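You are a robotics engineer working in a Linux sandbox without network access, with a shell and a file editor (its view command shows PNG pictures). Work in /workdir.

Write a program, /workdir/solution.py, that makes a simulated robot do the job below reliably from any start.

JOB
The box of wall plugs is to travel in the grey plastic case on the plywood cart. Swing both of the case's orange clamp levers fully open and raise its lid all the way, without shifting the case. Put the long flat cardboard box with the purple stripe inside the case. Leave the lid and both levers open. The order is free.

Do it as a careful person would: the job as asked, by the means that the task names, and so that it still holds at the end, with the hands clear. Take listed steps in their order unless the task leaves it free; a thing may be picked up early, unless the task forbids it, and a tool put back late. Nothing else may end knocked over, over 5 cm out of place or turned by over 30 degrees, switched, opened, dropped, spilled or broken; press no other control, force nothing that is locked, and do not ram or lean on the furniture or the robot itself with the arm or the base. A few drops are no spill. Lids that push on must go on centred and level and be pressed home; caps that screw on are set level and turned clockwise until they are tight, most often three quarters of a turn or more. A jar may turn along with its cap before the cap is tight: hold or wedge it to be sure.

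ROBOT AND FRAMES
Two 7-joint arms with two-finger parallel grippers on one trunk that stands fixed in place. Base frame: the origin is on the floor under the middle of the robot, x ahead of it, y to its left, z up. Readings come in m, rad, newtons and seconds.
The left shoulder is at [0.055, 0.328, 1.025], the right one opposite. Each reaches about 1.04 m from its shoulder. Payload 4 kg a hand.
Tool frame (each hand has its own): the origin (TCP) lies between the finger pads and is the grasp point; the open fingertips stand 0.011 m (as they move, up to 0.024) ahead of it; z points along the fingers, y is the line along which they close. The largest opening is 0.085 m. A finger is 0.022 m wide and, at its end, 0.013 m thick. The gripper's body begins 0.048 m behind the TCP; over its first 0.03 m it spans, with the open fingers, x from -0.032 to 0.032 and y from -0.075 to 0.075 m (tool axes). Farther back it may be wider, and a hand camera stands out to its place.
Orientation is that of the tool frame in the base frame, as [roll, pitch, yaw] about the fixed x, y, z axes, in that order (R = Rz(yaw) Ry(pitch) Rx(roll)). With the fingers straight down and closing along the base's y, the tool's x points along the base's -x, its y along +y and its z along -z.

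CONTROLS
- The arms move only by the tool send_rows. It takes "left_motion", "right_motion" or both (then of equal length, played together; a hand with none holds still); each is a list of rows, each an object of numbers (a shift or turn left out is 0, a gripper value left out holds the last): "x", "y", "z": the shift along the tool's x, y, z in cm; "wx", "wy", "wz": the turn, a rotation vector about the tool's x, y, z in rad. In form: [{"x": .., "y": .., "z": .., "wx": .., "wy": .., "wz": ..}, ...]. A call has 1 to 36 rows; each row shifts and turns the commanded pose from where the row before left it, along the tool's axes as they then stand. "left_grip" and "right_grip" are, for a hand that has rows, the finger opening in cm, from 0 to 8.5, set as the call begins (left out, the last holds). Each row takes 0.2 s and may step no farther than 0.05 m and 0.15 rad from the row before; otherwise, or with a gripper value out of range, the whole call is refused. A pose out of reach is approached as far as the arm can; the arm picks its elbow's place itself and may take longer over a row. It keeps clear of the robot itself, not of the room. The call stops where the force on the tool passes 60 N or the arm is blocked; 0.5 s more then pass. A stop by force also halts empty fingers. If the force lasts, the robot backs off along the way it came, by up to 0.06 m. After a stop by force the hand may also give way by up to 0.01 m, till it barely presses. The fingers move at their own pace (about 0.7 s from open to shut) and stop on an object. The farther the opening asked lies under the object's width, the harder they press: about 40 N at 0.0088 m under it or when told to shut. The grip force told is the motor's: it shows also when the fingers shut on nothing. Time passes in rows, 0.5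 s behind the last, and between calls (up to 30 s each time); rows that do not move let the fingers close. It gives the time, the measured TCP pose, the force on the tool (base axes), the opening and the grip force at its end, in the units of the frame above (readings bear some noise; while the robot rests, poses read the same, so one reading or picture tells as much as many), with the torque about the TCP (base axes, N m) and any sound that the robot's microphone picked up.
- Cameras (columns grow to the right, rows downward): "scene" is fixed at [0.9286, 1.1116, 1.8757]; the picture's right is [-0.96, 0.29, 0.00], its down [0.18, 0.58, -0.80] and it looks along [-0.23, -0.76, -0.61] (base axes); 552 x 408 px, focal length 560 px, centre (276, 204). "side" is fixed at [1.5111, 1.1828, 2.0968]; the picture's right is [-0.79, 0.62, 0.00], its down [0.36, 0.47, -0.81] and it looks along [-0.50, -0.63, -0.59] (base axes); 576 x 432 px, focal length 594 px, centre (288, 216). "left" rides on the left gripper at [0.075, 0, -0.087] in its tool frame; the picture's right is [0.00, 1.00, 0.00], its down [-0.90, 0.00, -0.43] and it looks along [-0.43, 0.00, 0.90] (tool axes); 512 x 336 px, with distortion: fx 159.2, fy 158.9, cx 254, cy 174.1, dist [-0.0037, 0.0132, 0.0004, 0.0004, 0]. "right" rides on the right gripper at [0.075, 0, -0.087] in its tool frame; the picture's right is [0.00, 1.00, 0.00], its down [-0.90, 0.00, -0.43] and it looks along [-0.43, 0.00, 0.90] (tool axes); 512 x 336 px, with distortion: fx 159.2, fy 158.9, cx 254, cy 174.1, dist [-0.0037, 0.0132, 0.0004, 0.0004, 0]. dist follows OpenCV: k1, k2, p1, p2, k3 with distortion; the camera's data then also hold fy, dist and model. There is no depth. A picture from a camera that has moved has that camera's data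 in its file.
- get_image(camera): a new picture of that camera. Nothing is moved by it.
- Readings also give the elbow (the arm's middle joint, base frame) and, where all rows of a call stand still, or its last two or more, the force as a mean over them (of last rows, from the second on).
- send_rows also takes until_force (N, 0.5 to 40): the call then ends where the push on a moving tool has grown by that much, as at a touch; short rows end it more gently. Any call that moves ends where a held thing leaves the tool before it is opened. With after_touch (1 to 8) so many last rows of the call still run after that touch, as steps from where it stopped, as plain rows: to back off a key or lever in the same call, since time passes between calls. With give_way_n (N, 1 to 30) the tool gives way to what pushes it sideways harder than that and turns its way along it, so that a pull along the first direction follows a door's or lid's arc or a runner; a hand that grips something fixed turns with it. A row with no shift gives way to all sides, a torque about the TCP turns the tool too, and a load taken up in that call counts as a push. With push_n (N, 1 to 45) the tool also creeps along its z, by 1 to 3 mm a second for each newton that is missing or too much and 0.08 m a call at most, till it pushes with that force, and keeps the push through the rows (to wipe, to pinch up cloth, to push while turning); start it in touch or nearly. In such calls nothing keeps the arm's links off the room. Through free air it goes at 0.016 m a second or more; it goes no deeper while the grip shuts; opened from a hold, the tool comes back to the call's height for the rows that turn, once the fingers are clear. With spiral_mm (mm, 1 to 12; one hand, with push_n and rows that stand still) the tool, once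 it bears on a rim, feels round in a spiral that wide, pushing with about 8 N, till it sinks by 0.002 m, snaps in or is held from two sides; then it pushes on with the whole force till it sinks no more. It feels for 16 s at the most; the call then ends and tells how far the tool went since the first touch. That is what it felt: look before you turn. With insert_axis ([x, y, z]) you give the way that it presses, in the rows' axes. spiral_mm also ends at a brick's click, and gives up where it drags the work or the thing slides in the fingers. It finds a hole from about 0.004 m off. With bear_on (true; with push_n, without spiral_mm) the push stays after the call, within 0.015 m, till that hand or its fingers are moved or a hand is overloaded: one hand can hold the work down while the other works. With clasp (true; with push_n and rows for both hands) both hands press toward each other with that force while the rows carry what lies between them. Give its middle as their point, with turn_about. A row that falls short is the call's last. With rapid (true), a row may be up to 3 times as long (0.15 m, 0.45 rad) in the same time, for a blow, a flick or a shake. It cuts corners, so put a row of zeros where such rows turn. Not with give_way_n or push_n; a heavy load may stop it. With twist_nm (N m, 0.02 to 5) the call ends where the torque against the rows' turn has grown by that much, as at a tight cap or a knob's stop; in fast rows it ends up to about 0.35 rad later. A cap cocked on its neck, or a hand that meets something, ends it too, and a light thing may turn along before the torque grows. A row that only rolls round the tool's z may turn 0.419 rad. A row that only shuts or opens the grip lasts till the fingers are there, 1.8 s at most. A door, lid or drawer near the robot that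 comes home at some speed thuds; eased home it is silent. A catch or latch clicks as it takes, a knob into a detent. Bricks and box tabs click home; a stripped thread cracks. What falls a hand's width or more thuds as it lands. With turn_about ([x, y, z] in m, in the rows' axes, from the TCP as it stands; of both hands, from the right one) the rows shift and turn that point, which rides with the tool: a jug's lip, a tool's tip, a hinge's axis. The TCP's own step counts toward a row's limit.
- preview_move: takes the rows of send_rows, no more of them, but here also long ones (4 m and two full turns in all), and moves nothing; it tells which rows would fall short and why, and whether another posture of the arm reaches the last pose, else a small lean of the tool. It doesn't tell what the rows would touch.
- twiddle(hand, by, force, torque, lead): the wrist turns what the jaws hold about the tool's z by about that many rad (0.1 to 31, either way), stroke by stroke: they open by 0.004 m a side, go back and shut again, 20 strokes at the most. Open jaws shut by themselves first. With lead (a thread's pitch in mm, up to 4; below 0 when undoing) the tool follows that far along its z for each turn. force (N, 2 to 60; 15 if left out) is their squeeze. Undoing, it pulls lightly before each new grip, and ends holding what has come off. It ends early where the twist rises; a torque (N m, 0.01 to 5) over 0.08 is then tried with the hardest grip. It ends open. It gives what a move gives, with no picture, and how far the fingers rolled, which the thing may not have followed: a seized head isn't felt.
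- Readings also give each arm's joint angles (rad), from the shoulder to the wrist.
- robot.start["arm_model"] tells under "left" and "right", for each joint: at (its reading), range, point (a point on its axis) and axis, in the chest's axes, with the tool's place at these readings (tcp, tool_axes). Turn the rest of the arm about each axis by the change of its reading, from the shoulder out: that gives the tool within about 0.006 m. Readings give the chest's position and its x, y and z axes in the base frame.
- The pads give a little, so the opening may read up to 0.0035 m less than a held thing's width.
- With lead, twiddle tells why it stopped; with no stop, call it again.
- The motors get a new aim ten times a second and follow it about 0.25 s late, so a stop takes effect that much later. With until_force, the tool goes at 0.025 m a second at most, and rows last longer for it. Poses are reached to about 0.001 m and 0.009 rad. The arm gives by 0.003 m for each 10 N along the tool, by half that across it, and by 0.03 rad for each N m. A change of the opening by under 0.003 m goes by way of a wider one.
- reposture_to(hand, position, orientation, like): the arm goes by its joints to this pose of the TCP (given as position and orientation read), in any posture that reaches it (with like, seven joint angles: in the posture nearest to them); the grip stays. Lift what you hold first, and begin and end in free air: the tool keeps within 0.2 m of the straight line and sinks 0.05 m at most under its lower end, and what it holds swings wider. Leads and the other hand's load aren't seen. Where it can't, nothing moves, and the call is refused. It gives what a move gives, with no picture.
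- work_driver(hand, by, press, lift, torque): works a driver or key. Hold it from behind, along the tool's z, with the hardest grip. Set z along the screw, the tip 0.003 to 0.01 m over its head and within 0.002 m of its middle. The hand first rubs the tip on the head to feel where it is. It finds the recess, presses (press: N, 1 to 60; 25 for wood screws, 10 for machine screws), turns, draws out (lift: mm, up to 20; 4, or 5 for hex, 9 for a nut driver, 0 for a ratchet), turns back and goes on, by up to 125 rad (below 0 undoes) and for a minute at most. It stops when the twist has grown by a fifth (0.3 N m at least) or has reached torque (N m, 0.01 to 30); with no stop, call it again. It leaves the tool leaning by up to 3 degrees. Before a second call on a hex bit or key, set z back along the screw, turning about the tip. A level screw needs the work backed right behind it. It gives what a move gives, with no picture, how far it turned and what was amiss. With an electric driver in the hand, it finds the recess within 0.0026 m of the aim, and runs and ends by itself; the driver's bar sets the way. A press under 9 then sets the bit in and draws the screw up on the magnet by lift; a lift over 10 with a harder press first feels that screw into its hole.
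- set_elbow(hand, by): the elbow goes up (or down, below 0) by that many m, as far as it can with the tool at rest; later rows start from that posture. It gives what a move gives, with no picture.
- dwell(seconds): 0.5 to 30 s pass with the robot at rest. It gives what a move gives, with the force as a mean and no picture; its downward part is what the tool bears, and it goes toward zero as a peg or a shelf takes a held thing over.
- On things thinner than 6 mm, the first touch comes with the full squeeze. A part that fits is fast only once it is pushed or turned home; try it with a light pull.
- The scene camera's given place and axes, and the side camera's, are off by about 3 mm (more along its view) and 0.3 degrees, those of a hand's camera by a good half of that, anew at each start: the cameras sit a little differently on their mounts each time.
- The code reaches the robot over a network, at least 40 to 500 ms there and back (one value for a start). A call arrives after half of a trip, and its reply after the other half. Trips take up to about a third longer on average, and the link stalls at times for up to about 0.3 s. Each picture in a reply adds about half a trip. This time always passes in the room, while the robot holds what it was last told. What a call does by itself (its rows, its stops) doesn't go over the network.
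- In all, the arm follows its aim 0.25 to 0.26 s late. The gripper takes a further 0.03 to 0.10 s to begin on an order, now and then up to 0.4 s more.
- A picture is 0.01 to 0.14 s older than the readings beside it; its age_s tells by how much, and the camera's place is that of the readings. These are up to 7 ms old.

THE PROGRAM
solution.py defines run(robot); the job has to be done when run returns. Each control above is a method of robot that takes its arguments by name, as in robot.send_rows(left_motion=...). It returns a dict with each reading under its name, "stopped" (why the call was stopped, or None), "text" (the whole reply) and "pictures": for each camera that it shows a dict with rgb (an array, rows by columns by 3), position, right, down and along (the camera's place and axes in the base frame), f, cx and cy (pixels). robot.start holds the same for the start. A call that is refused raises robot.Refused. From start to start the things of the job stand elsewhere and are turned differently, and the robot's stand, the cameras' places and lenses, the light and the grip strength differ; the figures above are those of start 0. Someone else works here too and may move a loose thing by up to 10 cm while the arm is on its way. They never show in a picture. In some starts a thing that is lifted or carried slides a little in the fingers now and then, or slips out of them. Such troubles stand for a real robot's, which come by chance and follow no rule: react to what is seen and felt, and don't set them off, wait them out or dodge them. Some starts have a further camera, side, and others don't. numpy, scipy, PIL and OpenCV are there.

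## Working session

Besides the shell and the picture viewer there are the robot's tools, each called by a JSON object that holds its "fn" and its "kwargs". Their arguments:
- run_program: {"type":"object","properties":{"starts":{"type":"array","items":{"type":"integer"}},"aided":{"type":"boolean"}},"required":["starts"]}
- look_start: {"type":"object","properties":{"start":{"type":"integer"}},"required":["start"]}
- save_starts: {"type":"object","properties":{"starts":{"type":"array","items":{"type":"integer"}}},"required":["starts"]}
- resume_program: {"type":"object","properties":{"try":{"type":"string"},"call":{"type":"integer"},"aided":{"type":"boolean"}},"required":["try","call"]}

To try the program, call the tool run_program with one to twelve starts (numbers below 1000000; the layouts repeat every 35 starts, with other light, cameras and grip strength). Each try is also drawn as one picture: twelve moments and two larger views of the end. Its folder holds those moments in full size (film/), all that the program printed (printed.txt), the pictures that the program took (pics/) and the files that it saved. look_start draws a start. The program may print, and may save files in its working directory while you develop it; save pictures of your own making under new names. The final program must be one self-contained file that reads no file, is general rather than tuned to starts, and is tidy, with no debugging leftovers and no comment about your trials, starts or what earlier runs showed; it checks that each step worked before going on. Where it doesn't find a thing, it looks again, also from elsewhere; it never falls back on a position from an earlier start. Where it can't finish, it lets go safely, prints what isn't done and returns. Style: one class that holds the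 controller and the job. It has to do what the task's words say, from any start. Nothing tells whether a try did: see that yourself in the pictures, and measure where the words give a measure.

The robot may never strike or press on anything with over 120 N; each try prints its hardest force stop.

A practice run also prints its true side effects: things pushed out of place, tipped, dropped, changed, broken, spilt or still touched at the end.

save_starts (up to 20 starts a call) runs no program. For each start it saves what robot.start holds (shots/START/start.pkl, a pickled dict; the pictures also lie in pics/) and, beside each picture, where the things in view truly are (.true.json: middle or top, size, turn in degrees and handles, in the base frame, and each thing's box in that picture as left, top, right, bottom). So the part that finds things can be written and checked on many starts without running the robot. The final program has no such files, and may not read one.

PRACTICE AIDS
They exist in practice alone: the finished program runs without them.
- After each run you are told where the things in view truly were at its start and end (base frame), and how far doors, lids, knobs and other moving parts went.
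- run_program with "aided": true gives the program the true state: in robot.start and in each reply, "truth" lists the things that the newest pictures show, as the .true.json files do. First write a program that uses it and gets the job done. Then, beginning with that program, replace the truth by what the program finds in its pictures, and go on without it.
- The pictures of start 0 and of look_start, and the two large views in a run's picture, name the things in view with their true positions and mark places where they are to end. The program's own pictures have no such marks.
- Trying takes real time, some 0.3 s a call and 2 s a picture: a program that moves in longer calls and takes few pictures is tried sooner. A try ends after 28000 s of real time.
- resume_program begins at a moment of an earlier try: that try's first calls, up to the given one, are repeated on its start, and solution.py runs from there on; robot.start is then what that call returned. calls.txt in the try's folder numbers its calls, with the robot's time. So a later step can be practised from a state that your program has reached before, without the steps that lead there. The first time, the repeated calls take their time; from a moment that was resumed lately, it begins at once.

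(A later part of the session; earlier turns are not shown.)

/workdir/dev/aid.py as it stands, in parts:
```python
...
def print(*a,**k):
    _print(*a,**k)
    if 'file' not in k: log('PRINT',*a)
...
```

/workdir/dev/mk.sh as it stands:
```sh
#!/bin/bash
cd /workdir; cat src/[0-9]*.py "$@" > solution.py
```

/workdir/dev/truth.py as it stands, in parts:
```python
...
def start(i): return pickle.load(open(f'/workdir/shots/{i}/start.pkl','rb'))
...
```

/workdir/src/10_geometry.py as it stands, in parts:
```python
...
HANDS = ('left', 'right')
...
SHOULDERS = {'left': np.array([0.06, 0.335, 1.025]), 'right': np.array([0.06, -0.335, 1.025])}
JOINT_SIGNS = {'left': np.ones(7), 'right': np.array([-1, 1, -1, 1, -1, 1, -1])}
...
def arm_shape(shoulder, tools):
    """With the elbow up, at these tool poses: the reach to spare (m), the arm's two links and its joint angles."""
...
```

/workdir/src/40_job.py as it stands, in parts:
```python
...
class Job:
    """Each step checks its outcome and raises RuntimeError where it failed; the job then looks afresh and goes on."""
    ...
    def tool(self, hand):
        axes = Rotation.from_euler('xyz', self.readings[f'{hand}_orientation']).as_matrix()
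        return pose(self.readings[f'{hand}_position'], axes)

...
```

{"fn": "run_program", "kwargs": {"starts": [35,38,40,57,58,60,63,65,66,67,68,69]}}

```text
start 35: the program ran to its end; ended at 210 s after 74 calls; force stops 0; side effects: none; picture: runs/024_start35/film.png
truly, at the start (base frame, m): wiring case first catch middle [0.773, 0.098, 0.959], turned to 0.0 degrees (shut 0.0, open 80.0); wiring case second catch middle [0.623, -0.057, 0.959], turned to 0.0 degrees (shut 0.0, open 80.0); wiring case lid middle [0.796, -0.075, 0.978], turned to -0.0 degrees (shut 0.0, open 105.0); wall plug box middle [0.896, 0.372, 1.026], turned 175.0 degrees; cover cap bag middle [0.559, 0.345, 0.974]; hinge pack middle [0.546, 0.338, 0.921], turned -139.0 degrees; fittings carton middle [0.59, 0.286, 0.929], turned -139.0 degrees; lid middle [0.694, 0.281, 1.08], turned -135.0 degrees; shelf pin bag middle [0.578, 0.189, 0.901]; hand wipe tub middle [0.694, 0.281, 0.982], turned -135.0 degrees; spirit level middle [0.612, 0.619, 0.914], turned -132.0 degrees; wall plug middle [0.707, 0.509, 0.885], turned -85.0 degrees
truly, at the end (base frame, m): wiring case first catch middle [0.756, 0.114, 0.939], turned to 79.9 degrees (shut 0.0, open 80.0); wiring case second catch middle [0.606, -0.041, 0.939], turned to 80.0 degrees (shut 0.0, open 80.0); wiring case lid middle [0.918, -0.192, 1.106], turned to 105.0 degrees (shut 0.0, open 105.0); wall plug box middle [0.882, -0.018, 0.906], turned 157.0 degrees; wiring case top [0.797, -0.076, 0.885], turned -134.0 degrees; lid middle [0.694, 0.281, 1.08], turned -135.0 degrees; cover cap bag middle [0.559, 0.345, 0.974]; hand wipe tub middle [0.694, 0.281, 0.982], turned -135.0 degrees; hinge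 pack middle [0.546, 0.338, 0.921], turned -139.0 degrees; fittings carton middle [0.59, 0.286, 0.929], turned -139.0 degrees
truly, parts that move: wiring case first catch turns from 0 (shut) to 80 (open) degrees: 0 at the start, 0 to 79.9 on the way, 79.9 at the end; wiring case second catch turns from 0 (shut) to 80 (open) degrees: 0 at the start, 0 to 80 on the way, 80 at the end; wiring case lid turns from 0 (shut) to 105 (open) degrees: -0 at the start, -0 to 105 on the way, 105 at the end; sander switch slides from 0 (shut) to 14 (open) mm: 0 at the start, 0 to 0 on the way, 0 at the end; cart front first drawer slides from 0 (shut) to 400 (open) mm: 0 at the start, 0 to 0 on the way, 0 at the end; drill driver chuck turns from 0 (shut) to 360 (open) degrees: -0 at the start, -0 to -0 on the way, -0 at the end; sander battery release key turns from 0 (shut) to 12 (open) degrees: -0 at the start, -0 to -0 on the way, -0 at the end
The box is in the case; the lid and both levers are open.

start 38: the program ran to its end; ended at 227 s after 74 calls; force stops 0; side effects: none; picture: runs/024_start38/film.png
truly, at the start (base frame, m): wiring case first catch middle [0.526, -0.13, 0.959], turned to 0.0 degrees (shut 0.0, open 80.0); wiring case second catch middle [0.679, -0.283, 0.959], turned to 0.0 degrees (shut 0.0, open 80.0); wiring case lid middle [0.699, -0.109, 0.978], turned to -0.0 degrees (shut 0.0, open 105.0); wall plug box middle [0.896, 0.372, 1.026], turned 175.0 degrees; cover cap bag middle [0.559, 0.345, 0.974]; hinge pack middle [0.546, 0.338, 0.921], turned -139.0 degrees; fittings carton middle [0.59, 0.286, 0.929], turned -139.0 degrees; lid middle [0.694, 0.281, 1.08], turned -135.0 degrees; shelf pin bag middle [0.578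, 0.189, 0.901]; hand wipe tub middle [0.694, 0.281, 0.982], turned -135.0 degrees; spirit level middle [0.612, 0.619, 0.914], turned -132.0 degrees
truly, at the end (base frame, m): wiring case first catch middle [0.509, -0.146, 0.939], turned to 80.0 degrees (shut 0.0, open 80.0); wiring case second catch middle [0.662, -0.299, 0.939], turned to 80.0 degrees (shut 0.0, open 80.0); wiring case lid middle [0.82, 0.01, 1.106], turned to 105.0 degrees (shut 0.0, open 105.0); wall plug box middle [0.66, -0.044, 0.906], turned -160.0 degrees; wiring case top [0.7, -0.109, 0.885], turned -45.0 degrees; lid middle [0.694, 0.281, 1.08], turned -135.0 degrees; cover cap bag middle [0.559, 0.345, 0.974]; hand wipe tub middle [0.694, 0.281, 0.982], turned -135.0 degrees; hinge pack middle [0.546, 0.338, 0.921], turned -139.0 degrees; fittings carton middle [0.59, 0.286, 0.929], turned -139.0 degrees
truly, parts that move: wiring case first catch turns from 0 (shut) to 80 (open) degrees: 0 at the start, 0 to 80 on the way, 80 at the end; wiring case second catch turns from 0 (shut) to 80 (open) degrees: 0 at the start, 0 to 80 on the way, 80 at the end; wiring case lid turns from 0 (shut) to 105 (open) degrees: -0 at the start, -0 to 105 on the way, 105 at the end
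The box is in the case; the lid and both levers are open.

start 40: the program ran to its end; ended at 226 s after 82 calls; force stops 0; side effects: none; picture: runs/024_start40/film.png
truly, at the start (base frame, m): wiring case first catch middle [0.9, -0.149, 0.959], turned to 0.0 degrees (shut 0.0, open 80.0); wiring case second catch middle [0.754, 0.01, 0.959], turned to 0.0 degrees (shut 0.0, open 80.0); wiring case lid middle [0.726, -0.162, 0.978], turned to -0.0 degrees (shut 0.0, open 105.0); wall plug box middle [0.896, 0.372, 1.026], turned 175.0 degrees; cover cap bag middle [0.559, 0.345, 0.974]; hinge pack middle [0.546, 0.338, 0.921], turned -139.0 degrees; fittings carton middle [0.59, 0.286, 0.929], turned -139.0 degrees; lid middle [0.694, 0.281, 1.08], turned -135.0 degrees; shelf pin bag middle [0.578, 0.189, 0.901]; hand wipe tub middle [0.694, 0.281, 0.982], turned -135.0 degrees; spirit level middle [0.612, 0.619, 0.914], turned -132.0 degrees; wall plug middle [0.707, 0.509, 0.885], turned -85.0 degrees
truly, at the end (base frame, m): wiring case first catch middle [0.918, -0.133, 0.939], turned to 80.0 degrees (shut 0.0, open 80.0); wiring case second catch middle [0.771, 0.026, 0.939], turned to 80.0 degrees (shut 0.0, open 80.0); wiring case lid middle [0.602, -0.277, 1.106], turned to 105.0 degrees (shut 0.0, open 105.0); wall plug box middle [0.728, -0.245, 0.912], turned 137.0 degrees; wiring case top [0.725, -0.163, 0.885], turned 133.0 degrees; lid middle [0.694, 0.281, 1.08], turned -135.0 degrees; cover cap bag middle [0.559, 0.345, 0.974]; hand wipe tub middle [0.694, 0.281, 0.982], turned -135.0 degrees; hinge pack middle [0.546, 0.338, 0.921], turned -139.0 degrees; fittings carton middle [0.59, 0.286, 0.929], turned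 -139.0 degrees
truly, parts that move: wiring case first catch turns from 0 (shut) to 80 (open) degrees: 0 at the start, 0 to 80 on the way, 80 at the end; wiring case second catch turns from 0 (shut) to 80 (open) degrees: 0 at the start, 0 to 80 on the way, 80 at the end; wiring case lid turns from 0 (shut) to 105 (open) degrees: -0 at the start, -0 to 105 on the way, 105 at the end; sander switch slides from 0 (shut) to 14 (open) mm: 0 at the start, 0 to 0 on the way, 0 at the end; drill driver chuck turns from 0 (shut) to 360 (open) degrees: -0 at the start, -0 to -0 on the way, -0 at the end; sander battery release key turns from 0 (shut) to 12 (open) degrees: -0 at the start, -0 to -0 on the way, -0 at the end
The box is in the case; the lid and both levers are open.

start 57: the program ran to its end; ended at 250 s after 85 calls; force stops 0; side effects: none; picture: runs/024_start57/film.png
truly, at the start (base frame, m): wiring case first catch middle [0.819, -0.185, 0.959], turned to 0.0 degrees (shut 0.0, open 80.0); wiring case second catch middle [0.966, -0.027, 0.959], turned to 0.0 degrees (shut 0.0, open 80.0); wiring case lid middle [0.792, -0.013, 0.978], turned to -0.0 degrees (shut 0.0, open 105.0); wall plug box middle [0.86, 0.407, 1.026], turned 175.0 degrees; cover cap bag middle [0.524, 0.38, 0.974]; hinge pack middle [0.511, 0.373, 0.921], turned -139.0 degrees; fittings carton middle [0.555, 0.322, 0.929], turned -139.0 degrees; lid middle [0.659, 0.317, 1.08], turned -135.0 degrees; shelf pin bag middle [0.543, 0.224, 0.901]; hand wipe tub middle [0.659, 0.317, 0.982], turned -135.0 degrees; spirit level middle [0.576, 0.654, 0.914], turned -132.0 degrees; wall plug middle [0.672, 0.544, 0.885], turned -85.0 degrees
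truly, at the end (base frame, m): wiring case first catch middle [0.836, -0.201, 0.939], turned to 80.0 degrees (shut 0.0, open 80.0); wiring case second catch middle [0.983, -0.043, 0.939], turned to 79.9 degrees (shut 0.0, open 80.0); wiring case lid middle [0.668, 0.102, 1.106], turned to 105.0 degrees (shut 0.0, open 105.0); wall plug box middle [0.739, 0.028, 0.906], turned 65.0 degrees; wiring case top [0.791, -0.012, 0.885], turned 47.0 degrees; lid middle [0.659, 0.317, 1.08], turned -135.0 degrees; cover cap bag middle [0.524, 0.38, 0.974]; hand wipe tub middle [0.659, 0.317, 0.982], turned -135.0 degrees; hinge pack middle [0.511, 0.373, 0.921], turned -139.0 degrees; fittings carton middle [0.555, 0.322, 0.929], turned -139.0 degrees; shelf pin bag middle [0.543, 0.224, 0.901]
truly, parts that move: wiring case first catch turns from 0 (shut) to 80 (open) degrees: 0 at the start, 0 to 80 on the way, 80 at the end; wiring case second catch turns from 0 (shut) to 80 (open) degrees: 0 at the start, 0 to 79.9 on the way, 79.9 at the end; wiring case lid turns from 0 (shut) to 105 (open) degrees: -0 at the start, -0 to 105 on the way, 105 at the end; sander switch slides from 0 (shut) to 14 (open) mm: 0 at the start, 0 to 0 on the way, 0 at the end; sander battery release key turns from 0 (shut) to 12 (open) degrees: -0 at the start, -0 to -0 on the way, -0 at the end; drill driver chuck turns from 0 (shut) to 360 (open) degrees: -0 at the start, -0 to -0 on the way, -0 at the end
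The box is in the case; the lid and both levers are open.

start 58: the program ran to its end; ended at 319 s after 85 calls; force stops 0; side effects: none; picture: runs/024_start58/film.png
truly, at the start (base frame, m): wiring case first catch middle [0.687, -0.264, 0.959], turned to 0.0 degrees (shut 0.0, open 80.0); wiring case second catch middle [0.843, -0.414, 0.959], turned to 0.0 degrees (shut 0.0, open 80.0); wiring case lid middle [0.86, -0.24, 0.978], turned to -0.0 degrees (shut 0.0, open 105.0); wall plug box middle [0.931, 0.407, 1.026], turned 175.0 degrees; cover cap bag middle [0.595, 0.38, 0.974]; hinge pack middle [0.581, 0.373, 0.921], turned -139.0 degrees; fittings carton middle [0.626, 0.322, 0.929], turned -139.0 degrees; shelf pin bag middle [0.613, 0.224, 0.901]; lid middle [0.73, 0.317, 1.08], turned -135.0 degrees; hand wipe tub middle [0.73, 0.317, 0.982], turned -135.0 degrees; wiring case middle [0.861, -0.24, 0.922], turned -44.0 degrees
truly, at the end (base frame, m): wiring case first catch middle [0.671, -0.281, 0.939], turned to 80.0 degrees (shut 0.0, open 80.0); wiring case second catch middle [0.827, -0.431, 0.939], turned to 79.9 degrees (shut 0.0, open 80.0); wiring case lid middle [0.977, -0.118, 1.106], turned to 105.0 degrees (shut 0.0, open 105.0); wall plug box middle [0.815, -0.157, 0.906], turned 46.0 degrees; wiring case top [0.861, -0.24, 0.885], turned -44.0 degrees; lid middle [0.73, 0.317, 1.08], turned -135.0 degrees; cover cap bag middle [0.595, 0.38, 0.974]; hinge pack middle [0.581, 0.373, 0.921], turned -139.0 degrees; hand wipe tub middle [0.73, 0.317, 0.982], turned -135.0 degrees; fittings carton middle [0.626, 0.322, 0.929], turned -139.0 degrees
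truly, parts that move: wiring case first catch turns from 0 (shut) to 80 (open) degrees: 0 at the start, 0 to 80 on the way, 80 at the end; wiring case second catch turns from 0 (shut) to 80 (open) degrees: 0 at the start, 0 to 79.9 on the way, 79.9 at the end; wiring case lid turns from 0 (shut) to 105 (open) degrees: -0 at the start, -0 to 105 on the way, 105 at the end; sander switch slides from 0 (shut) to 14 (open) mm: 0 at the start, 0 to 0 on the way, 0 at the end
The box is in the case; the lid and both levers are open.

start 60: the program ran to its end; ended at 259 s after 85 calls; force stops 0; side effects: none; picture: runs/024_start60/film.png
truly, at the start (base frame, m): wiring case first catch middle [0.817, -0.297, 0.959], turned to 0.0 degrees (shut 0.0, open 80.0); wiring case second catch middle [0.968, -0.142, 0.959], turned to 0.0 degrees (shut 0.0, open 80.0); wiring case lid middle [0.794, -0.124, 0.978], turned to -0.0 degrees (shut 0.0, open 105.0); wall plug box middle [0.896, 0.372, 1.026], turned 175.0 degrees; cover cap bag middle [0.559, 0.345, 0.974]; hinge pack middle [0.546, 0.338, 0.921], turned -139.0 degrees; fittings carton middle [0.59, 0.286, 0.929], turned -139.0 degrees; lid middle [0.694, 0.281, 1.08], turned -135.0 degrees; shelf pin bag middle [0.578, 0.189, 0.901]; hand wipe tub middle [0.694, 0.281, 0.982], turned -135.0 degrees; wiring case middle [0.793, -0.123, 0.922], turned 46.0 degrees; spirit level middle [0.612, 0.619, 0.914], turned -132.0 degrees; wall plug middle [0.707, 0.509, 0.885], turned -85.0 degrees
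truly, at the end (base frame, m): wiring case first catch middle [0.834, -0.313, 0.939], turned to 80.0 degrees (shut 0.0, open 80.0); wiring case second catch middle [0.984, -0.158, 0.939], turned to 79.9 degrees (shut 0.0, open 80.0); wiring case lid middle [0.673, -0.006, 1.106], turned to 105.0 degrees (shut 0.0, open 105.0); wall plug box middle [0.746, -0.081, 0.906], turned 64.0 degrees; wiring case top [0.793, -0.123, 0.885], turned 46.0 degrees; lid middle [0.694, 0.281, 1.08], turned -135.0 degrees; cover cap bag middle [0.559, 0.345, 0.974]; hand wipe tub middle [0.694, 0.281, 0.982], turned -135.0 degrees; hinge pack middle [0.546, 0.338, 0.921], turned -139.0 degrees; fittings carton middle [0.59, 0.286, 0.929], turned -139.0 degrees
truly, parts that move: wiring case first catch turns from 0 (shut) to 80 (open) degrees: 0 at the start, 0 to 80 on the way, 80 at the end; wiring case second catch turns from 0 (shut) to 80 (open) degrees: 0 at the start, 0 to 79.9 on the way, 79.9 at the end; wiring case lid turns from 0 (shut) to 105 (open) degrees: -0 at the start, -0 to 105 on the way, 105 at the end; sander switch slides from 0 (shut) to 14 (open) mm: 0 at the start, 0 to 0 on the way, 0 at the end; sander battery release key turns from 0 (shut) to 12 (open) degrees: -0 at the start, -0 to -0 on the way, -0 at the end
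The box is in the case; the lid and both levers are open.

start 63: the program ran to its end; ended at 283 s after 85 calls; force stops 0; side effects: none; picture: runs/024_start63/film.png
truly, at the start (base frame, m): wiring case first catch middle [0.799, -0.302, 0.959], turned to 0.0 degrees (shut 0.0, open 80.0); wiring case second catch middle [0.961, -0.16, 0.959], turned to 0.0 degrees (shut 0.0, open 80.0); wiring case lid middle [0.79, -0.128, 0.978], turned to -0.0 degrees (shut 0.0, open 105.0); wall plug box middle [0.896, 0.372, 1.026], turned 175.0 degrees; cover cap bag middle [0.559, 0.345, 0.974]; hinge pack middle [0.546, 0.338, 0.921], turned -139.0 degrees; fittings carton middle [0.59, 0.286, 0.929], turned -139.0 degrees; lid middle [0.694, 0.281, 1.08], turned -135.0 degrees; shelf pin bag middle [0.578, 0.189, 0.901]; hand wipe tub middle [0.694, 0.281, 0.982], turned -135.0 degrees; wiring case middle [0.789, -0.127, 0.922], turned 41.0 degrees; spirit level middle [0.612, 0.619, 0.914], turned -132.0 degrees; wall plug middle [0.707, 0.509, 0.885], turned -85.0 degrees
truly, at the end (base frame, m): wiring case first catch middle [0.815, -0.32, 0.939], turned to 80.0 degrees (shut 0.0, open 80.0); wiring case second catch middle [0.977, -0.177, 0.939], turned to 79.9 degrees (shut 0.0, open 80.0); wiring case lid middle [0.678, -0.001, 1.106], turned to 105.0 degrees (shut 0.0, open 105.0); wall plug box middle [0.746, -0.079, 0.906], turned 59.0 degrees; wiring case top [0.789, -0.127, 0.885], turned 41.0 degrees; lid middle [0.694, 0.281, 1.08], turned -135.0 degrees; cover cap bag middle [0.559, 0.345, 0.974]; hand wipe tub middle [0.694, 0.281, 0.982], turned -135.0 degrees; hinge pack middle [0.546, 0.338, 0.921], turned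 -139.0 degrees; fittings carton middle [0.59, 0.286, 0.929], turned -139.0 degrees
truly, parts that move: wiring case first catch turns from 0 (shut) to 80 (open) degrees: 0 at the start, 0 to 80 on the way, 80 at the end; wiring case second catch turns from 0 (shut) to 80 (open) degrees: 0 at the start, 0 to 79.9 on the way, 79.9 at the end; wiring case lid turns from 0 (shut) to 105 (open) degrees: -0 at the start, -0 to 105 on the way, 105 at the end; sander switch slides from 0 (shut) to 14 (open) mm: 0 at the start, 0 to 0 on the way, 0 at the end; sander battery release key turns from 0 (shut) to 12 (open) degrees: -0 at the start, -0 to -0 on the way, -0 at the end
The box is in the case; the lid and both levers are open.

start 65: the program ran to its end; ended at 254 s after 78 calls; force stops 0; side effects: none; picture: runs/024_start65/film.png
truly, at the start (base frame, m): wiring case first catch middle [0.872, -0.128, 0.959], turned to 0.0 degrees (shut 0.0, open 80.0); wiring case second catch middle [0.715, 0.02, 0.959], turned to 0.0 degrees (shut 0.0, open 80.0); wiring case lid middle [0.699, -0.154, 0.978], turned to -0.0 degrees (shut 0.0, open 105.0); wall plug box middle [0.896, 0.372, 1.026], turned 175.0 degrees; cover cap bag middle [0.559, 0.345, 0.974]; hinge pack middle [0.546, 0.338, 0.921], turned -139.0 degrees; fittings carton middle [0.59, 0.286, 0.929], turned -139.0 degrees; lid middle [0.694, 0.281, 1.08], turned -135.0 degrees; shelf pin bag middle [0.578, 0.189, 0.901]; hand wipe tub middle [0.694, 0.281, 0.982], turned -135.0 degrees; spirit level middle [0.612, 0.619, 0.914], turned -132.0 degrees; wiring case middle [0.699, -0.154, 0.922], turned 137.0 degrees; wall plug middle [0.707, 0.509, 0.885], turned -85.0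 degrees
truly, at the end (base frame, m): wiring case first catch middle [0.888, -0.111, 0.939], turned to 80.0 degrees (shut 0.0, open 80.0); wiring case second catch middle [0.731, 0.037, 0.939], turned to 80.0 degrees (shut 0.0, open 80.0); wiring case lid middle [0.583, -0.276, 1.106], turned to 105.0 degrees (shut 0.0, open 105.0); wall plug box middle [0.717, -0.251, 0.912], turned 139.0 degrees; wiring case top [0.699, -0.154, 0.885], turned 137.0 degrees; lid middle [0.694, 0.281, 1.08], turned -135.0 degrees; cover cap bag middle [0.559, 0.345, 0.974]; hand wipe tub middle [0.694, 0.281, 0.982], turned -135.0 degrees; hinge pack middle [0.546, 0.338, 0.921], turned -139.0 degrees; fittings carton middle [0.59, 0.286, 0.929], turned -139.0 degrees
truly, parts that move: wiring case first catch turns from 0 (shut) to 80 (open) degrees: 0 at the start, 0 to 80 on the way, 80 at the end; wiring case second catch turns from 0 (shut) to 80 (open) degrees: 0 at the start, 0 to 80 on the way, 80 at the end; wiring case lid turns from 0 (shut) to 105 (open) degrees: -0 at the start, -0 to 105 on the way, 105 at the end; drill driver chuck turns from 0 (shut) to 360 (open) degrees: -0 at the start, -0 to -0 on the way, -0 at the end; sander battery release key turns from 0 (shut) to 12 (open) degrees: -0 at the start, -0 to -0 on the way, -0 at the end; sander switch slides from 0 (shut) to 14 (open) mm: 0 at the start, 0 to 0 on the way, 0 at the end
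Trouble: the left hand was stopped: it fell short.
Trouble: the left hand was stopped: it fell short.
The box is in the case; the lid and both levers are open.

start 66: the program ran to its end; ended at 263 s after 83 calls; force stops 0; side effects: none; picture: runs/024_start66/film.png
truly, at the start (base frame, m): wiring case first catch middle [0.674, -0.228, 0.959], turned to 0.0 degrees (shut 0.0, open 80.0); wiring case second catch middle [0.824, -0.384, 0.959], turned to 0.0 degrees (shut 0.0, open 80.0); wiring case lid middle [0.848, -0.211, 0.978], turned to -0.0 degrees (shut 0.0, open 105.0); wall plug box middle [0.931, 0.407, 1.026], turned 175.0 degrees; cover cap bag middle [0.595, 0.38, 0.974]; hinge pack middle [0.581, 0.373, 0.921], turned -139.0 degrees; fittings carton middle [0.626, 0.322, 0.929], turned -139.0 degrees; shelf pin bag middle [0.613, 0.224, 0.901]; lid middle [0.73, 0.317, 1.08], turned -135.0 degrees; hand wipe tub middle [0.73, 0.317, 0.982], turned -135.0 degrees; wiring case middle [0.849, -0.211, 0.922], turned -46.0 degrees
truly, at the end (base frame, m): wiring case first catch middle [0.657, -0.245, 0.939], turned to 80.0 degrees (shut 0.0, open 80.0); wiring case second catch middle [0.807, -0.401, 0.939], turned to 80.0 degrees (shut 0.0, open 80.0); wiring case lid middle [0.97, -0.094, 1.106], turned to 105.0 degrees (shut 0.0, open 105.0); wall plug box middle [0.807, -0.123, 0.906], turned 44.0 degrees; wiring case top [0.849, -0.211, 0.885], turned -46.0 degrees; lid middle [0.73, 0.317, 1.08], turned -135.0 degrees; cover cap bag middle [0.595, 0.38, 0.974]; hinge pack middle [0.581, 0.373, 0.921], turned -139.0 degrees; hand wipe tub middle [0.73, 0.317, 0.982], turned -135.0 degrees; fittings carton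 middle [0.626, 0.322, 0.929], turned -139.0 degrees
truly, parts that move: wiring case first catch turns from 0 (shut) to 80 (open) degrees: 0 at the start, 0 to 80 on the way, 80 at the end; wiring case second catch turns from 0 (shut) to 80 (open) degrees: 0 at the start, 0 to 80 on the way, 80 at the end; wiring case lid turns from 0 (shut) to 105 (open) degrees: -0 at the start, -0 to 105 on the way, 105 at the end; sander switch slides from 0 (shut) to 14 (open) mm: 0 at the start, 0 to 0 on the way, 0 at the end; drill driver chuck turns from 0 (shut) to 360 (open) degrees: -0 at the start, -0 to -0 on the way, -0 at the end
The box is in the case; the lid and both levers are open.

start 67: the program ran to its end; ended at 220 s after 75 calls; force stops 0; side effects: none; picture: runs/024_start67/film.png
truly, at the start (base frame, m): wiring case first catch middle [0.961, -0.154, 0.959], turned to 0.0 degrees (shut 0.0, open 80.0); wiring case second catch middle [0.828, 0.016, 0.959], turned to 0.0 degrees (shut 0.0, open 80.0); wiring case lid middle [0.786, -0.153, 0.978], turned to -0.0 degrees (shut 0.0, open 105.0); wall plug box middle [0.931, 0.407, 1.026], turned 175.0 degrees; cover cap bag middle [0.595, 0.38, 0.974]; hinge pack middle [0.581, 0.373, 0.921], turned -139.0 degrees; fittings carton middle [0.626, 0.322, 0.929], turned -139.0 degrees; shelf pin bag middle [0.613, 0.224, 0.901]; lid middle [0.73, 0.317, 1.08], turned -135.0 degrees; hand wipe tub middle [0.73, 0.317, 0.982], turned -135.0 degrees
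truly, at the end (base frame, m): wiring case first catch middle [0.979, -0.14, 0.939], turned to 80.0 degrees (shut 0.0, open 80.0); wiring case second catch middle [0.847, 0.031, 0.939], turned to 80.0 degrees (shut 0.0, open 80.0); wiring case lid middle [0.653, -0.257, 1.106], turned to 105.0 degrees (shut 0.0, open 105.0); wall plug box middle [0.789, -0.207, 0.915], turned 134.0 degrees; wiring case top [0.786, -0.153, 0.885], turned 128.0 degrees; lid middle [0.73, 0.317, 1.08], turned -135.0 degrees; cover cap bag middle [0.595, 0.38, 0.974]; hinge pack middle [0.581, 0.373, 0.921], turned -139.0 degrees; hand wipe tub middle [0.73, 0.317, 0.982], turned -135.0 degrees; fittings carton middle [0.626, 0.322, 0.929], turned -139.0 degrees
truly, parts that move: wiring case first catch turns from 0 (shut) to 80 (open) degrees: 0 at the start, 0 to 80 on the way, 80 at the end; wiring case second catch turns from 0 (shut) to 80 (open) degrees: 0 at the start, 0 to 80 on the way, 80 at the end; wiring case lid turns from 0 (shut) to 105 (open) degrees: -0 at the start, -0 to 105 on the way, 105 at the end; sander switch slides from 0 (shut) to 14 (open) mm: 0 at the start, 0 to 0 on the way, 0 at the end; drill driver chuck turns from 0 (shut) to 360 (open) degrees: -0 at the start, -0 to -0 on the way, -0 at the end; sander battery release key turns from 0 (shut) to 12 (open) degrees: -0 at the start, -0 to -0 on the way, -0 at the end; drill driver trigger slides from 0 (shut) to 8 (open) mm: -0 at the start, -0 to -0 on the way, -0 at the end
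The box is in the case; the lid and both levers are open.

start 68: the program ran to its end; ended at 222 s after 74 calls; force stops 0; side effects: none; picture: runs/024_start68/film.png
truly, at the start (base frame, m): wiring case first catch middle [0.799, 0.073, 0.959], turned to 0.0 degrees (shut 0.0, open 80.0); wiring case second catch middle [0.629, -0.061, 0.959], turned to 0.0 degrees (shut 0.0, open 80.0); wiring case lid middle [0.799, -0.102, 0.978], turned to -0.0 degrees (shut 0.0, open 105.0); wall plug box middle [0.896, 0.372, 1.026], turned 175.0 degrees; cover cap bag middle [0.559, 0.345, 0.974]; hinge pack middle [0.546, 0.338, 0.921], turned -139.0 degrees; fittings carton middle [0.59, 0.286, 0.929], turned -139.0 degrees; lid middle [0.694, 0.281, 1.08], turned -135.0 degrees; shelf pin bag middle [0.578, 0.189, 0.901]; hand wipe tub middle [0.694, 0.281, 0.982], turned -135.0 degrees; spirit level middle [0.612, 0.619, 0.914], turned -132.0 degrees; wall plug middle [0.707, 0.509, 0.885], turned -85.0 degrees
truly, at the end (base frame, m): wiring case first catch middle [0.784, 0.091, 0.939], turned to 79.9 degrees (shut 0.0, open 80.0); wiring case second catch middle [0.615, -0.043, 0.939], turned to 80.0 degrees (shut 0.0, open 80.0); wiring case lid middle [0.904, -0.235, 1.106], turned to 105.0 degrees (shut 0.0, open 105.0); wall plug box middle [0.877, -0.045, 0.906], turned 146.0 degrees; wiring case top [0.8, -0.103, 0.885], turned -142.0 degrees; lid middle [0.694, 0.281, 1.08], turned -135.0 degrees; cover cap bag middle [0.559, 0.345, 0.974]; hand wipe tub middle [0.694, 0.281, 0.982], turned -135.0 degrees; hinge pack middle [0.546, 0.338, 0.921], turned -139.0 degrees; fittings carton middle [0.59, 0.286, 0.929],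 turned -139.0 degrees
truly, parts that move: wiring case first catch turns from 0 (shut) to 80 (open) degrees: 0 at the start, 0 to 79.9 on the way, 79.9 at the end; wiring case second catch turns from 0 (shut) to 80 (open) degrees: 0 at the start, 0 to 80 on the way, 80 at the end; wiring case lid turns from 0 (shut) to 105 (open) degrees: -0 at the start, -0 to 105 on the way, 105 at the end; sander switch slides from 0 (shut) to 14 (open) mm: 0 at the start, 0 to 0 on the way, 0 at the end; cart front first drawer slides from 0 (shut) to 400 (open) mm: 0 at the start, 0 to 0 on the way, 0 at the end; drill driver chuck turns from 0 (shut) to 360 (open) degrees: -0 at the start, -0 to -0 on the way, -0 at the end; sander battery release key turns from 0 (shut) to 12 (open) degrees: -0 at the start, -0 to -0 on the way, -0 at the end
The box is in the case; the lid and both levers are open.

start 69: the program ran to its end; ended at 242 s after 74 calls; force stops 0; side effects: none; picture: runs/024_start69/film.png
truly, at the start (base frame, m): wiring case first catch middle [0.757, 0.06, 0.959], turned to 0.0 degrees (shut 0.0, open 80.0); wiring case second catch middle [0.622, -0.109, 0.959], turned to 0.0 degrees (shut 0.0, open 80.0); wiring case lid middle [0.797, -0.11, 0.978], turned to -0.0 degrees (shut 0.0, open 105.0); wall plug box middle [0.896, 0.372, 1.026], turned 175.0 degrees; cover cap bag middle [0.559, 0.345, 0.974]; hinge pack middle [0.546, 0.338, 0.921], turned -139.0 degrees; fittings carton middle [0.59, 0.286, 0.929], turned -139.0 degrees; lid middle [0.694, 0.281, 1.08], turned -135.0 degrees; shelf pin bag middle [0.578, 0.189, 0.901]; hand wipe tub middle [0.694, 0.281, 0.982], turned -135.0 degrees; spirit level middle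 [0.612, 0.619, 0.914], turned -132.0 degrees; wall plug middle [0.707, 0.509, 0.885], turned -85.0 degrees
truly, at the end (base frame, m): wiring case first catch middle [0.738, 0.075, 0.939], turned to 79.9 degrees (shut 0.0, open 80.0); wiring case second catch middle [0.604, -0.094, 0.939], turned to 80.0 degrees (shut 0.0, open 80.0); wiring case lid middle [0.929, -0.215, 1.106], turned to 105.0 degrees (shut 0.0, open 105.0); wall plug box middle [0.859, -0.054, 0.906], turned 149.0 degrees; wiring case top [0.798, -0.11, 0.885], turned -129.0 degrees; lid middle [0.694, 0.281, 1.08], turned -135.0 degrees; cover cap bag middle [0.559, 0.345, 0.974]; hand wipe tub middle [0.694, 0.281, 0.982], turned -135.0 degrees; hinge pack middle [0.546, 0.338, 0.921], turned -139.0 degrees; fittings carton middle [0.59, 0.286, 0.929], turned -139.0 degrees
truly, parts that move: wiring case first catch turns from 0 (shut) to 80 (open) degrees: 0 at the start, 0 to 79.9 on the way, 79.9 at the end; wiring case second catch turns from 0 (shut) to 80 (open) degrees: 0 at the start, 0 to 80 on the way, 80 at the end; wiring case lid turns from 0 (shut) to 105 (open) degrees: -0 at the start, -0 to 105 on the way, 105 at the end; sander switch slides from 0 (shut) to 14 (open) mm: 0 at the start, 0 to 0 on the way, 0 at the end; drill driver chuck turns from 0 (shut) to 360 (open) degrees: -0 at the start, -0 to -0 on the way, -0 at the end; cart front first drawer slides from 0 (shut) to 400 (open) mm: 0 at the start, 0 to 0 on the way, 0 at the end; sander battery release key turns from 0 (shut) to 12 (open) degrees: -0 at the start, -0 to -0 on the way, -0 at the end
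The box is in the case; the lid and both levers are open.
```

```bash
cd /workdir && cp solution.py dev/fallback_024.py && cat runs/024_start65/calls.txt | cut -c1-220 | tail -40; ls runs/024_start65
```

```text
39 105.5 s send_rows
40 114.2 s send_rows
41 115.8 s send_rows
42 125.0 s reposture_to
43 126.4 s preview_move
44 132.7 s send_rows
45 133.1 s get_image
46 135.2 s send_rows
47 137.3 s send_rows
48 144.3 s send_rows
49 147.6 s send_rows
50 150.0 s send_rows
51 157.3 s send_rows
52 157.7 s get_image
53 162.6 s preview_move
54 167.6 s send_rows
55 168.0 s get_image
56 169.0 s get_image
57 173.8 s preview_move
58 180.8 s send_rows
59 181.3 s get_image
60 190.6 s preview_move
61 195.7 s send_rows
62 196.1 s get_image
63 202.1 s send_rows
64 204.1 s send_rows
65 204.6 s get_image
66 207.8 s send_rows
67 208.2 s get_image
68 217.8 s send_rows
69 225.0 s send_rows
70 225.4 s get_image
71 231.4 s send_rows
72 235.2 s send_rows
73 236.5 s send_rows
74 239.2 s send_rows
75 240.8 s preview_move
76 246.6 s send_rows
77 247.1 s get_image
78 254.1 s send_rows
calls.txt
film
film.png
pics
printed.txt
solution.py
```

View /workdir/runs/024_start65/film.png

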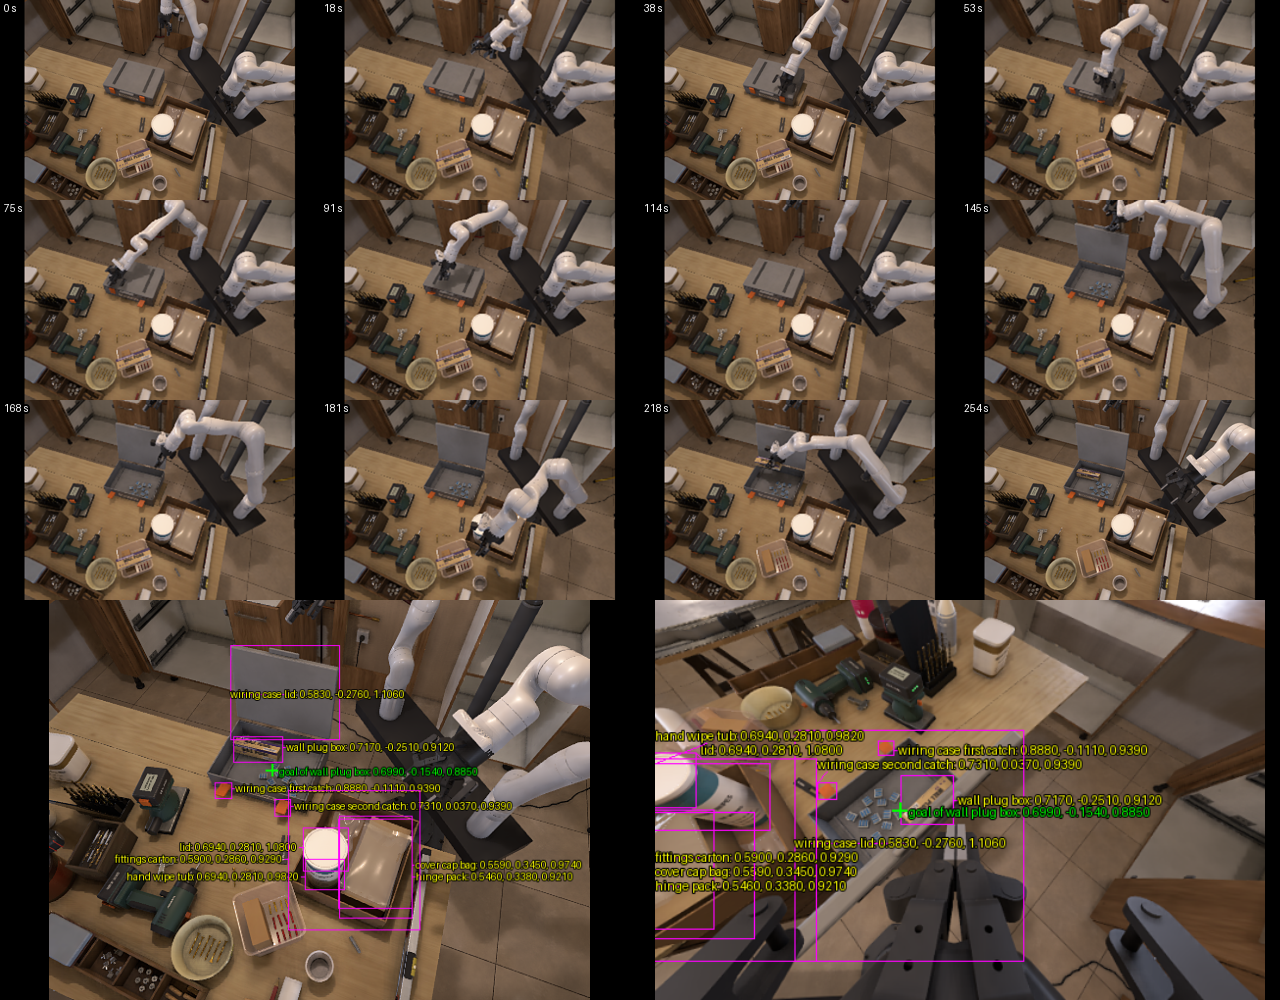

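```bash
cd /workdir && head -40 runs/024_start65/calls.txt | cut -c1-220 | tr '\n' ';'; cat runs/024_start65/printed.txt; dev/mk.sh dev/aid.py
```

```text
1 0.2 s get_image;2 5.0 s send_rows;3 11.7 s reposture_to;4 13.0 s preview_move;5 18.1 s send_rows;6 18.6 s get_image;7 20.1 s preview_move;8 27.0 s send_rows;9 27.4 s get_image;10 31.5 s preview_move;11 37.3 s send_rows;12 37.8 s get_image;13 38.4 s get_image;14 41.1 s send_rows;15 44.1 s send_rows;16 45.6 s send_rows;17 47.3 s preview_move;18 52.5 s send_rows;19 52.9 s get_image;20 56.2 s preview_move;21 61.2 s send_rows;22 62.9 s send_rows;23 65.8 s send_rows;24 67.3 s send_rows;25 69.4 s preview_move;26 75.1 s send_rows;27 75.5 s get_image;28 76.2 s get_image;29 79.0 s send_rows;30 81.9 s send_rows;31 83.5 s send_rows;32 85.0 s preview_move;33 90.7 s send_rows;34 91.1 s get_image;35 94.5 s preview_move;36 99.5 s send_rows;37 101.3 s send_rows;38 103.8 s send_rows;39 105.5 s send_rows;40 114.2 s send_rows;Trouble: the left hand was stopped: it fell short.
Trouble: the left hand was stopped: it fell short.
The box is in the case; the lid and both levers are open.
```

{"fn": "run_program", "kwargs": {"starts": [65], "aided": true}}

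```text
start 65: the program ran to its end; ended at 226 s after 75 calls; force stops 0; side effects: none; picture: runs/025_start65/film.png
truly, at the start (base frame, m): wiring case first catch middle [0.872, -0.128, 0.959], turned to 0.0 degrees (shut 0.0, open 80.0); wiring case second catch middle [0.715, 0.02, 0.959], turned to 0.0 degrees (shut 0.0, open 80.0); wiring case lid middle [0.699, -0.154, 0.978], turned to -0.0 degrees (shut 0.0, open 105.0); wall plug box middle [0.896, 0.372, 1.026], turned 175.0 degrees; cover cap bag middle [0.559, 0.345, 0.974]; hinge pack middle [0.546, 0.338, 0.921], turned -139.0 degrees; fittings carton middle [0.59, 0.286, 0.929], turned -139.0 degrees; lid middle [0.694, 0.281, 1.08], turned -135.0 degrees; shelf pin bag middle [0.578, 0.189, 0.901]; hand wipe tub middle [0.694, 0.281, 0.982], turned -135.0 degrees; spirit level middle [0.612, 0.619, 0.914], turned -132.0 degrees; wiring case middle [0.699, -0.154, 0.922], turned 137.0 degrees; wall plug middle [0.707, 0.509, 0.885], turned -85.0 degrees
truly, at the end (base frame, m): wiring case first catch middle [0.887, -0.113, 0.939], turned to 80.0 degrees (shut 0.0, open 80.0); wiring case second catch middle [0.731, 0.036, 0.939], turned to 80.0 degrees (shut 0.0, open 80.0); wiring case lid middle [0.581, -0.277, 1.106], turned to 105.0 degrees (shut 0.0, open 105.0); wall plug box middle [0.707, -0.239, 0.906], turned 139.0 degrees; wiring case top [0.697, -0.155, 0.885], turned 136.0 degrees; lid middle [0.694, 0.281, 1.08], turned -135.0 degrees; cover cap bag middle [0.559, 0.345, 0.974]; hand wipe tub middle [0.694, 0.281, 0.982], turned -135.0 degrees; hinge pack middle [0.546, 0.338, 0.921], turned -139.0 degrees; fittings carton middle [0.59, 0.286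, 0.929], turned -139.0 degrees
truly, parts that move: wiring case first catch turns from 0 (shut) to 80 (open) degrees: 0 at the start, 0 to 80 on the way, 80 at the end; wiring case second catch turns from 0 (shut) to 80 (open) degrees: 0 at the start, 0 to 80 on the way, 80 at the end; wiring case lid turns from 0 (shut) to 105 (open) degrees: -0 at the start, -0 to 105 on the way, 105 at the end; drill driver chuck turns from 0 (shut) to 360 (open) degrees: -0 at the start, -0 to -0 on the way, -0 at the end; sander battery release key turns from 0 (shut) to 12 (open) degrees: -0 at the start, -0 to -0 on the way, -0 at the end; sander switch slides from 0 (shut) to 14 (open) mm: 0 at the start, 0 to 0 on the way, 0 at the end
The box is in the case; the lid and both levers are open.
```

```bash
cd /workdir && cat > dev/peek.py <<'E'

def run(robot):
    print(robot.start['text'])
    for h in HANDS:
        j=Job(robot); T=j.tool(h); sp,links,q=arm_shape(SHOULDERS[h],T[None]); print(h,'spare',sp,'model q',np.round(q[0]*JOINT_SIGNS[h],2),'elbow',np.round(links[0,0,:3,3]*2-SHOULDERS[h],3))
E
dev/mk.sh dev/peek.py; grep -n "raise_lid\|set_down" runs/025_start65/log.txt | cut -c1-200
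```

```text
70:110.8 r rest<go<raise_lid 20 [-267   17  450] F [ 1.2  0.8 -0.4] g0/13N el28 sp169 [79.9, 80.0, -0.0] C[1.0 0.9 0.2] [0.896, 0.372, 1.026] 175.0 0
71:112.3 l go<raise_lid<open_case 3 [129 575 370] F [ 0.3 -0.4  0.3] g75/0N el159 sp-29 [79.9, 80.0, -0.0] C[1.0 0.9 0.2] [0.896, 0.372, 1.026] 175.0 0
72:121.4 l reposture<go<raise_lid 0 [ 38 353 552] F [ 0.9  0.3 -0.3] g75/0N el3 sp167 [79.9, 80.0, -0.0] C[1.0 0.9 0.2] [0.896, 0.372, 1.026] 175.0 0
74:128.7 l go<raise_lid<open_case 26 [155  20 121] F [-0.7  0.   0.8] g75/0N el5 sp53 [79.9, 80.0, -0.0] C[1.0 0.9 0.2] [0.896, 0.372, 1.026] 175.0 0
75:  pic 10 left check_case<raise_lid<open_case
77:131.3 l raise_lid<open_case<work 4 [137  23 119] F [-0.3  0.8 -0.2] g75/0N el8 sp65 [79.9, 80.0, -0.0] C[1.0 0.9 0.2] [0.896, 0.372, 1.026] 175.0 0
78:133.5 l raise_lid<open_case<work 6 [138  25 142] F [ 0.3 -0.1 -2. ] g75/0N el4 sp68 [79.9, 80.0, 3.6] C[1.0 0.9 0.2] [0.896, 0.372, 1.026] 175.0 0
79:140.4 l raise_lid<open_case<work 30 [-211   45  405] F [-1.   0.4  0.3] g75/0N el6 sp108 [80.0, 80.0, 102.7] C[1.0 0.9 0.2] [0.896, 0.372, 1.026] 175.0 0
80:144.2 l raise_lid<open_case<work 21 [-221   45  401] F [0.4 0.4 0. ] g76/1N el7 sp108 [80.0, 80.0, 105.0] C[1.0 0.9 0.2] [0.896, 0.372, 1.026] 175.0 0 stopped in row 14 (left hand): the force on th
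81:146.5 l raise_lid<open_case<work 7 [-203   46  447] F [ 0.8  0.3 -0.7] g75/0N el2 sp83 [80.0, 80.0, 105.0] C[1.0 0.9 0.2] [0.896, 0.372, 1.026] 175.0 0
113:197.7 l go<set_down<stow_box 28 [-54 -23 156] F [ 0.1 -0.4 -0.8] g49/10N el16 sp78 [80.0, 80.0, 105.0] C[1.0 0.9 0.2] [0.676, -0.208, 1.023] 140.0 0 inhand [-3  0  6]
114:  pic 17 left track_box<set_down<stow_box
116:203.7 l set_down<stow_box<work 19 [-54 -49  89] F [-1.  -0.1  0.3] g49/10N el15 sp73 [80.0, 80.0, 105.0] C[1.0 0.9 0.2] [0.695, -0.226, 0.956] 140.0 0 inhand [-3  0  7]
117:208.1 l set_down<stow_box<work 18 [-53 -67  38] F [ 0.3 -0.4  1. ] g50/10N el13 sp67 [80.0, 80.0, 105.0] C[1.0 0.9 0.2] [0.709, -0.238, 0.906] 140.0 0 inhand [-3 -1  7] stopped in row 17 (left han
118:209.4 l grip<set_down<stow_box 1 [-52 -67  38] F [0.5 0.3 0. ] g66/0N el12 sp67 [80.0, 80.0, 105.0] C[1.0 0.9 0.2] [0.709, -0.238, 0.906] 140.0 0
119:212.1 l set_down<stow_box<work 9 [-55 -21 155] F [-0.7 -0.3 -0.4] g66/0N el15 sp76 [80.0, 80.0, 105.0] C[-0.5 1.2 -0.2] [0.707, -0.239, 0.906] 139.0 0
```

{"fn": "resume_program", "kwargs": {"try": "024_start65", "call": 50}}

```text
start 65: the program ran to its end; ended at 148 s after 0 calls; force stops 0; side effects: none; picture: runs/026_start65/film.png
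truly, at the start (base frame, m): wiring case first catch middle [0.872, -0.128, 0.959], turned to 0.0 degrees (shut 0.0, open 80.0); wiring case second catch middle [0.715, 0.02, 0.959], turned to 0.0 degrees (shut 0.0, open 80.0); wiring case lid middle [0.699, -0.154, 0.978], turned to -0.0 degrees (shut 0.0, open 105.0); wall plug box middle [0.896, 0.372, 1.026], turned 175.0 degrees; cover cap bag middle [0.559, 0.345, 0.974]; hinge pack middle [0.546, 0.338, 0.921], turned -139.0 degrees; fittings carton middle [0.59, 0.286, 0.929], turned -139.0 degrees; lid middle [0.694, 0.281, 1.08], turned -135.0 degrees; shelf pin bag middle [0.578, 0.189, 0.901]; hand wipe tub middle [0.694, 0.281, 0.982], turned -135.0 degrees; spirit level middle [0.612, 0.619, 0.914], turned -132.0 degrees; wiring case middle [0.699, -0.154, 0.922], turned 137.0 degrees; wall plug middle [0.707, 0.509, 0.885], turned -85.0 degrees
truly, at the end (base frame, m): wiring case first catch middle [0.888, -0.111, 0.939], turned to 80.0 degrees (shut 0.0, open 80.0); wiring case second catch middle [0.731, 0.037, 0.939], turned to 80.0 degrees (shut 0.0, open 80.0); wiring case lid middle [0.583, -0.276, 1.106], turned to 105.0 degrees (shut 0.0, open 105.0); wall plug box middle [0.896, 0.372, 1.026], turned 175.0 degrees; wiring case top [0.699, -0.154, 0.885], turned 137.0 degrees
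truly, parts that move: wiring case first catch turns from 0 (shut) to 80 (open) degrees: 0 at the start, 0 to 80 on the way, 80 at the end; wiring case second catch turns from 0 (shut) to 80 (open) degrees: 0 at the start, 0 to 80 on the way, 80 at the end; wiring case lid turns from 0 (shut) to 105 (open) degrees: -0 at the start, -0 to 105 on the way, 105 at the end; drill driver chuck turns from 0 (shut) to 360 (open) degrees: -0 at the start, -0 to -0 on the way, -0 at the end; sander battery release key turns from 0 (shut) to 12 (open) degrees: -0 at the start, -0 to -0 on the way, -0 at the end
t: 148.1
left_position: [0.5286, -0.2816, 1.3036]
left_orientation: [2.496, -0.765, -0.026]
left_force: [-3.3, 6.1, -16.5]
left_torque: [0.16, -0.88, -0.33]
left_finger_gap: 0.0723
left_grasp_force: 0.1
left_joint angles: [1.117, 0.557, 0.442, 0.716, -0.281, 0.949, -0.517]
left_elbow: [0.1617, 0.1307, 1.3811]
right_position: [0.5073, -0.3397, 1.3428]
right_orientation: [-3.133, -0.82, -0.014]
right_force: [3.9, -6.5, 17.3]
right_torque: [0.54, 0.42, -0.04]
right_finger_gap: 0.0
right_grasp_force: 12.8
right_joint angles: [-0.396, -0.173, -0.25, 1.365, -0.154, 1.131, 0.129]
right_elbow: [-0.0093, -0.3083, 1.441]
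left joints allow a turn about the tool's z of: [3.84, -2.618]
chest position: [-0.0002, 0.0, 1.0249]
chest axes: [[1.0, 0.0, 0.0], [0.0, 1.0, 0.0], [0.0, 0.0, 1.0]]
left spare [0.03709505] model q [ 0.95  0.56  0.    0.68  0.1   0.95 -0.68] elbow [0.19  0.152 1.381]
right spare [0.15783099] model q [-0.02 -0.17  0.    1.37 -0.01  1.12  0.01] elbow [-0.012 -0.334  1.44 ]
```

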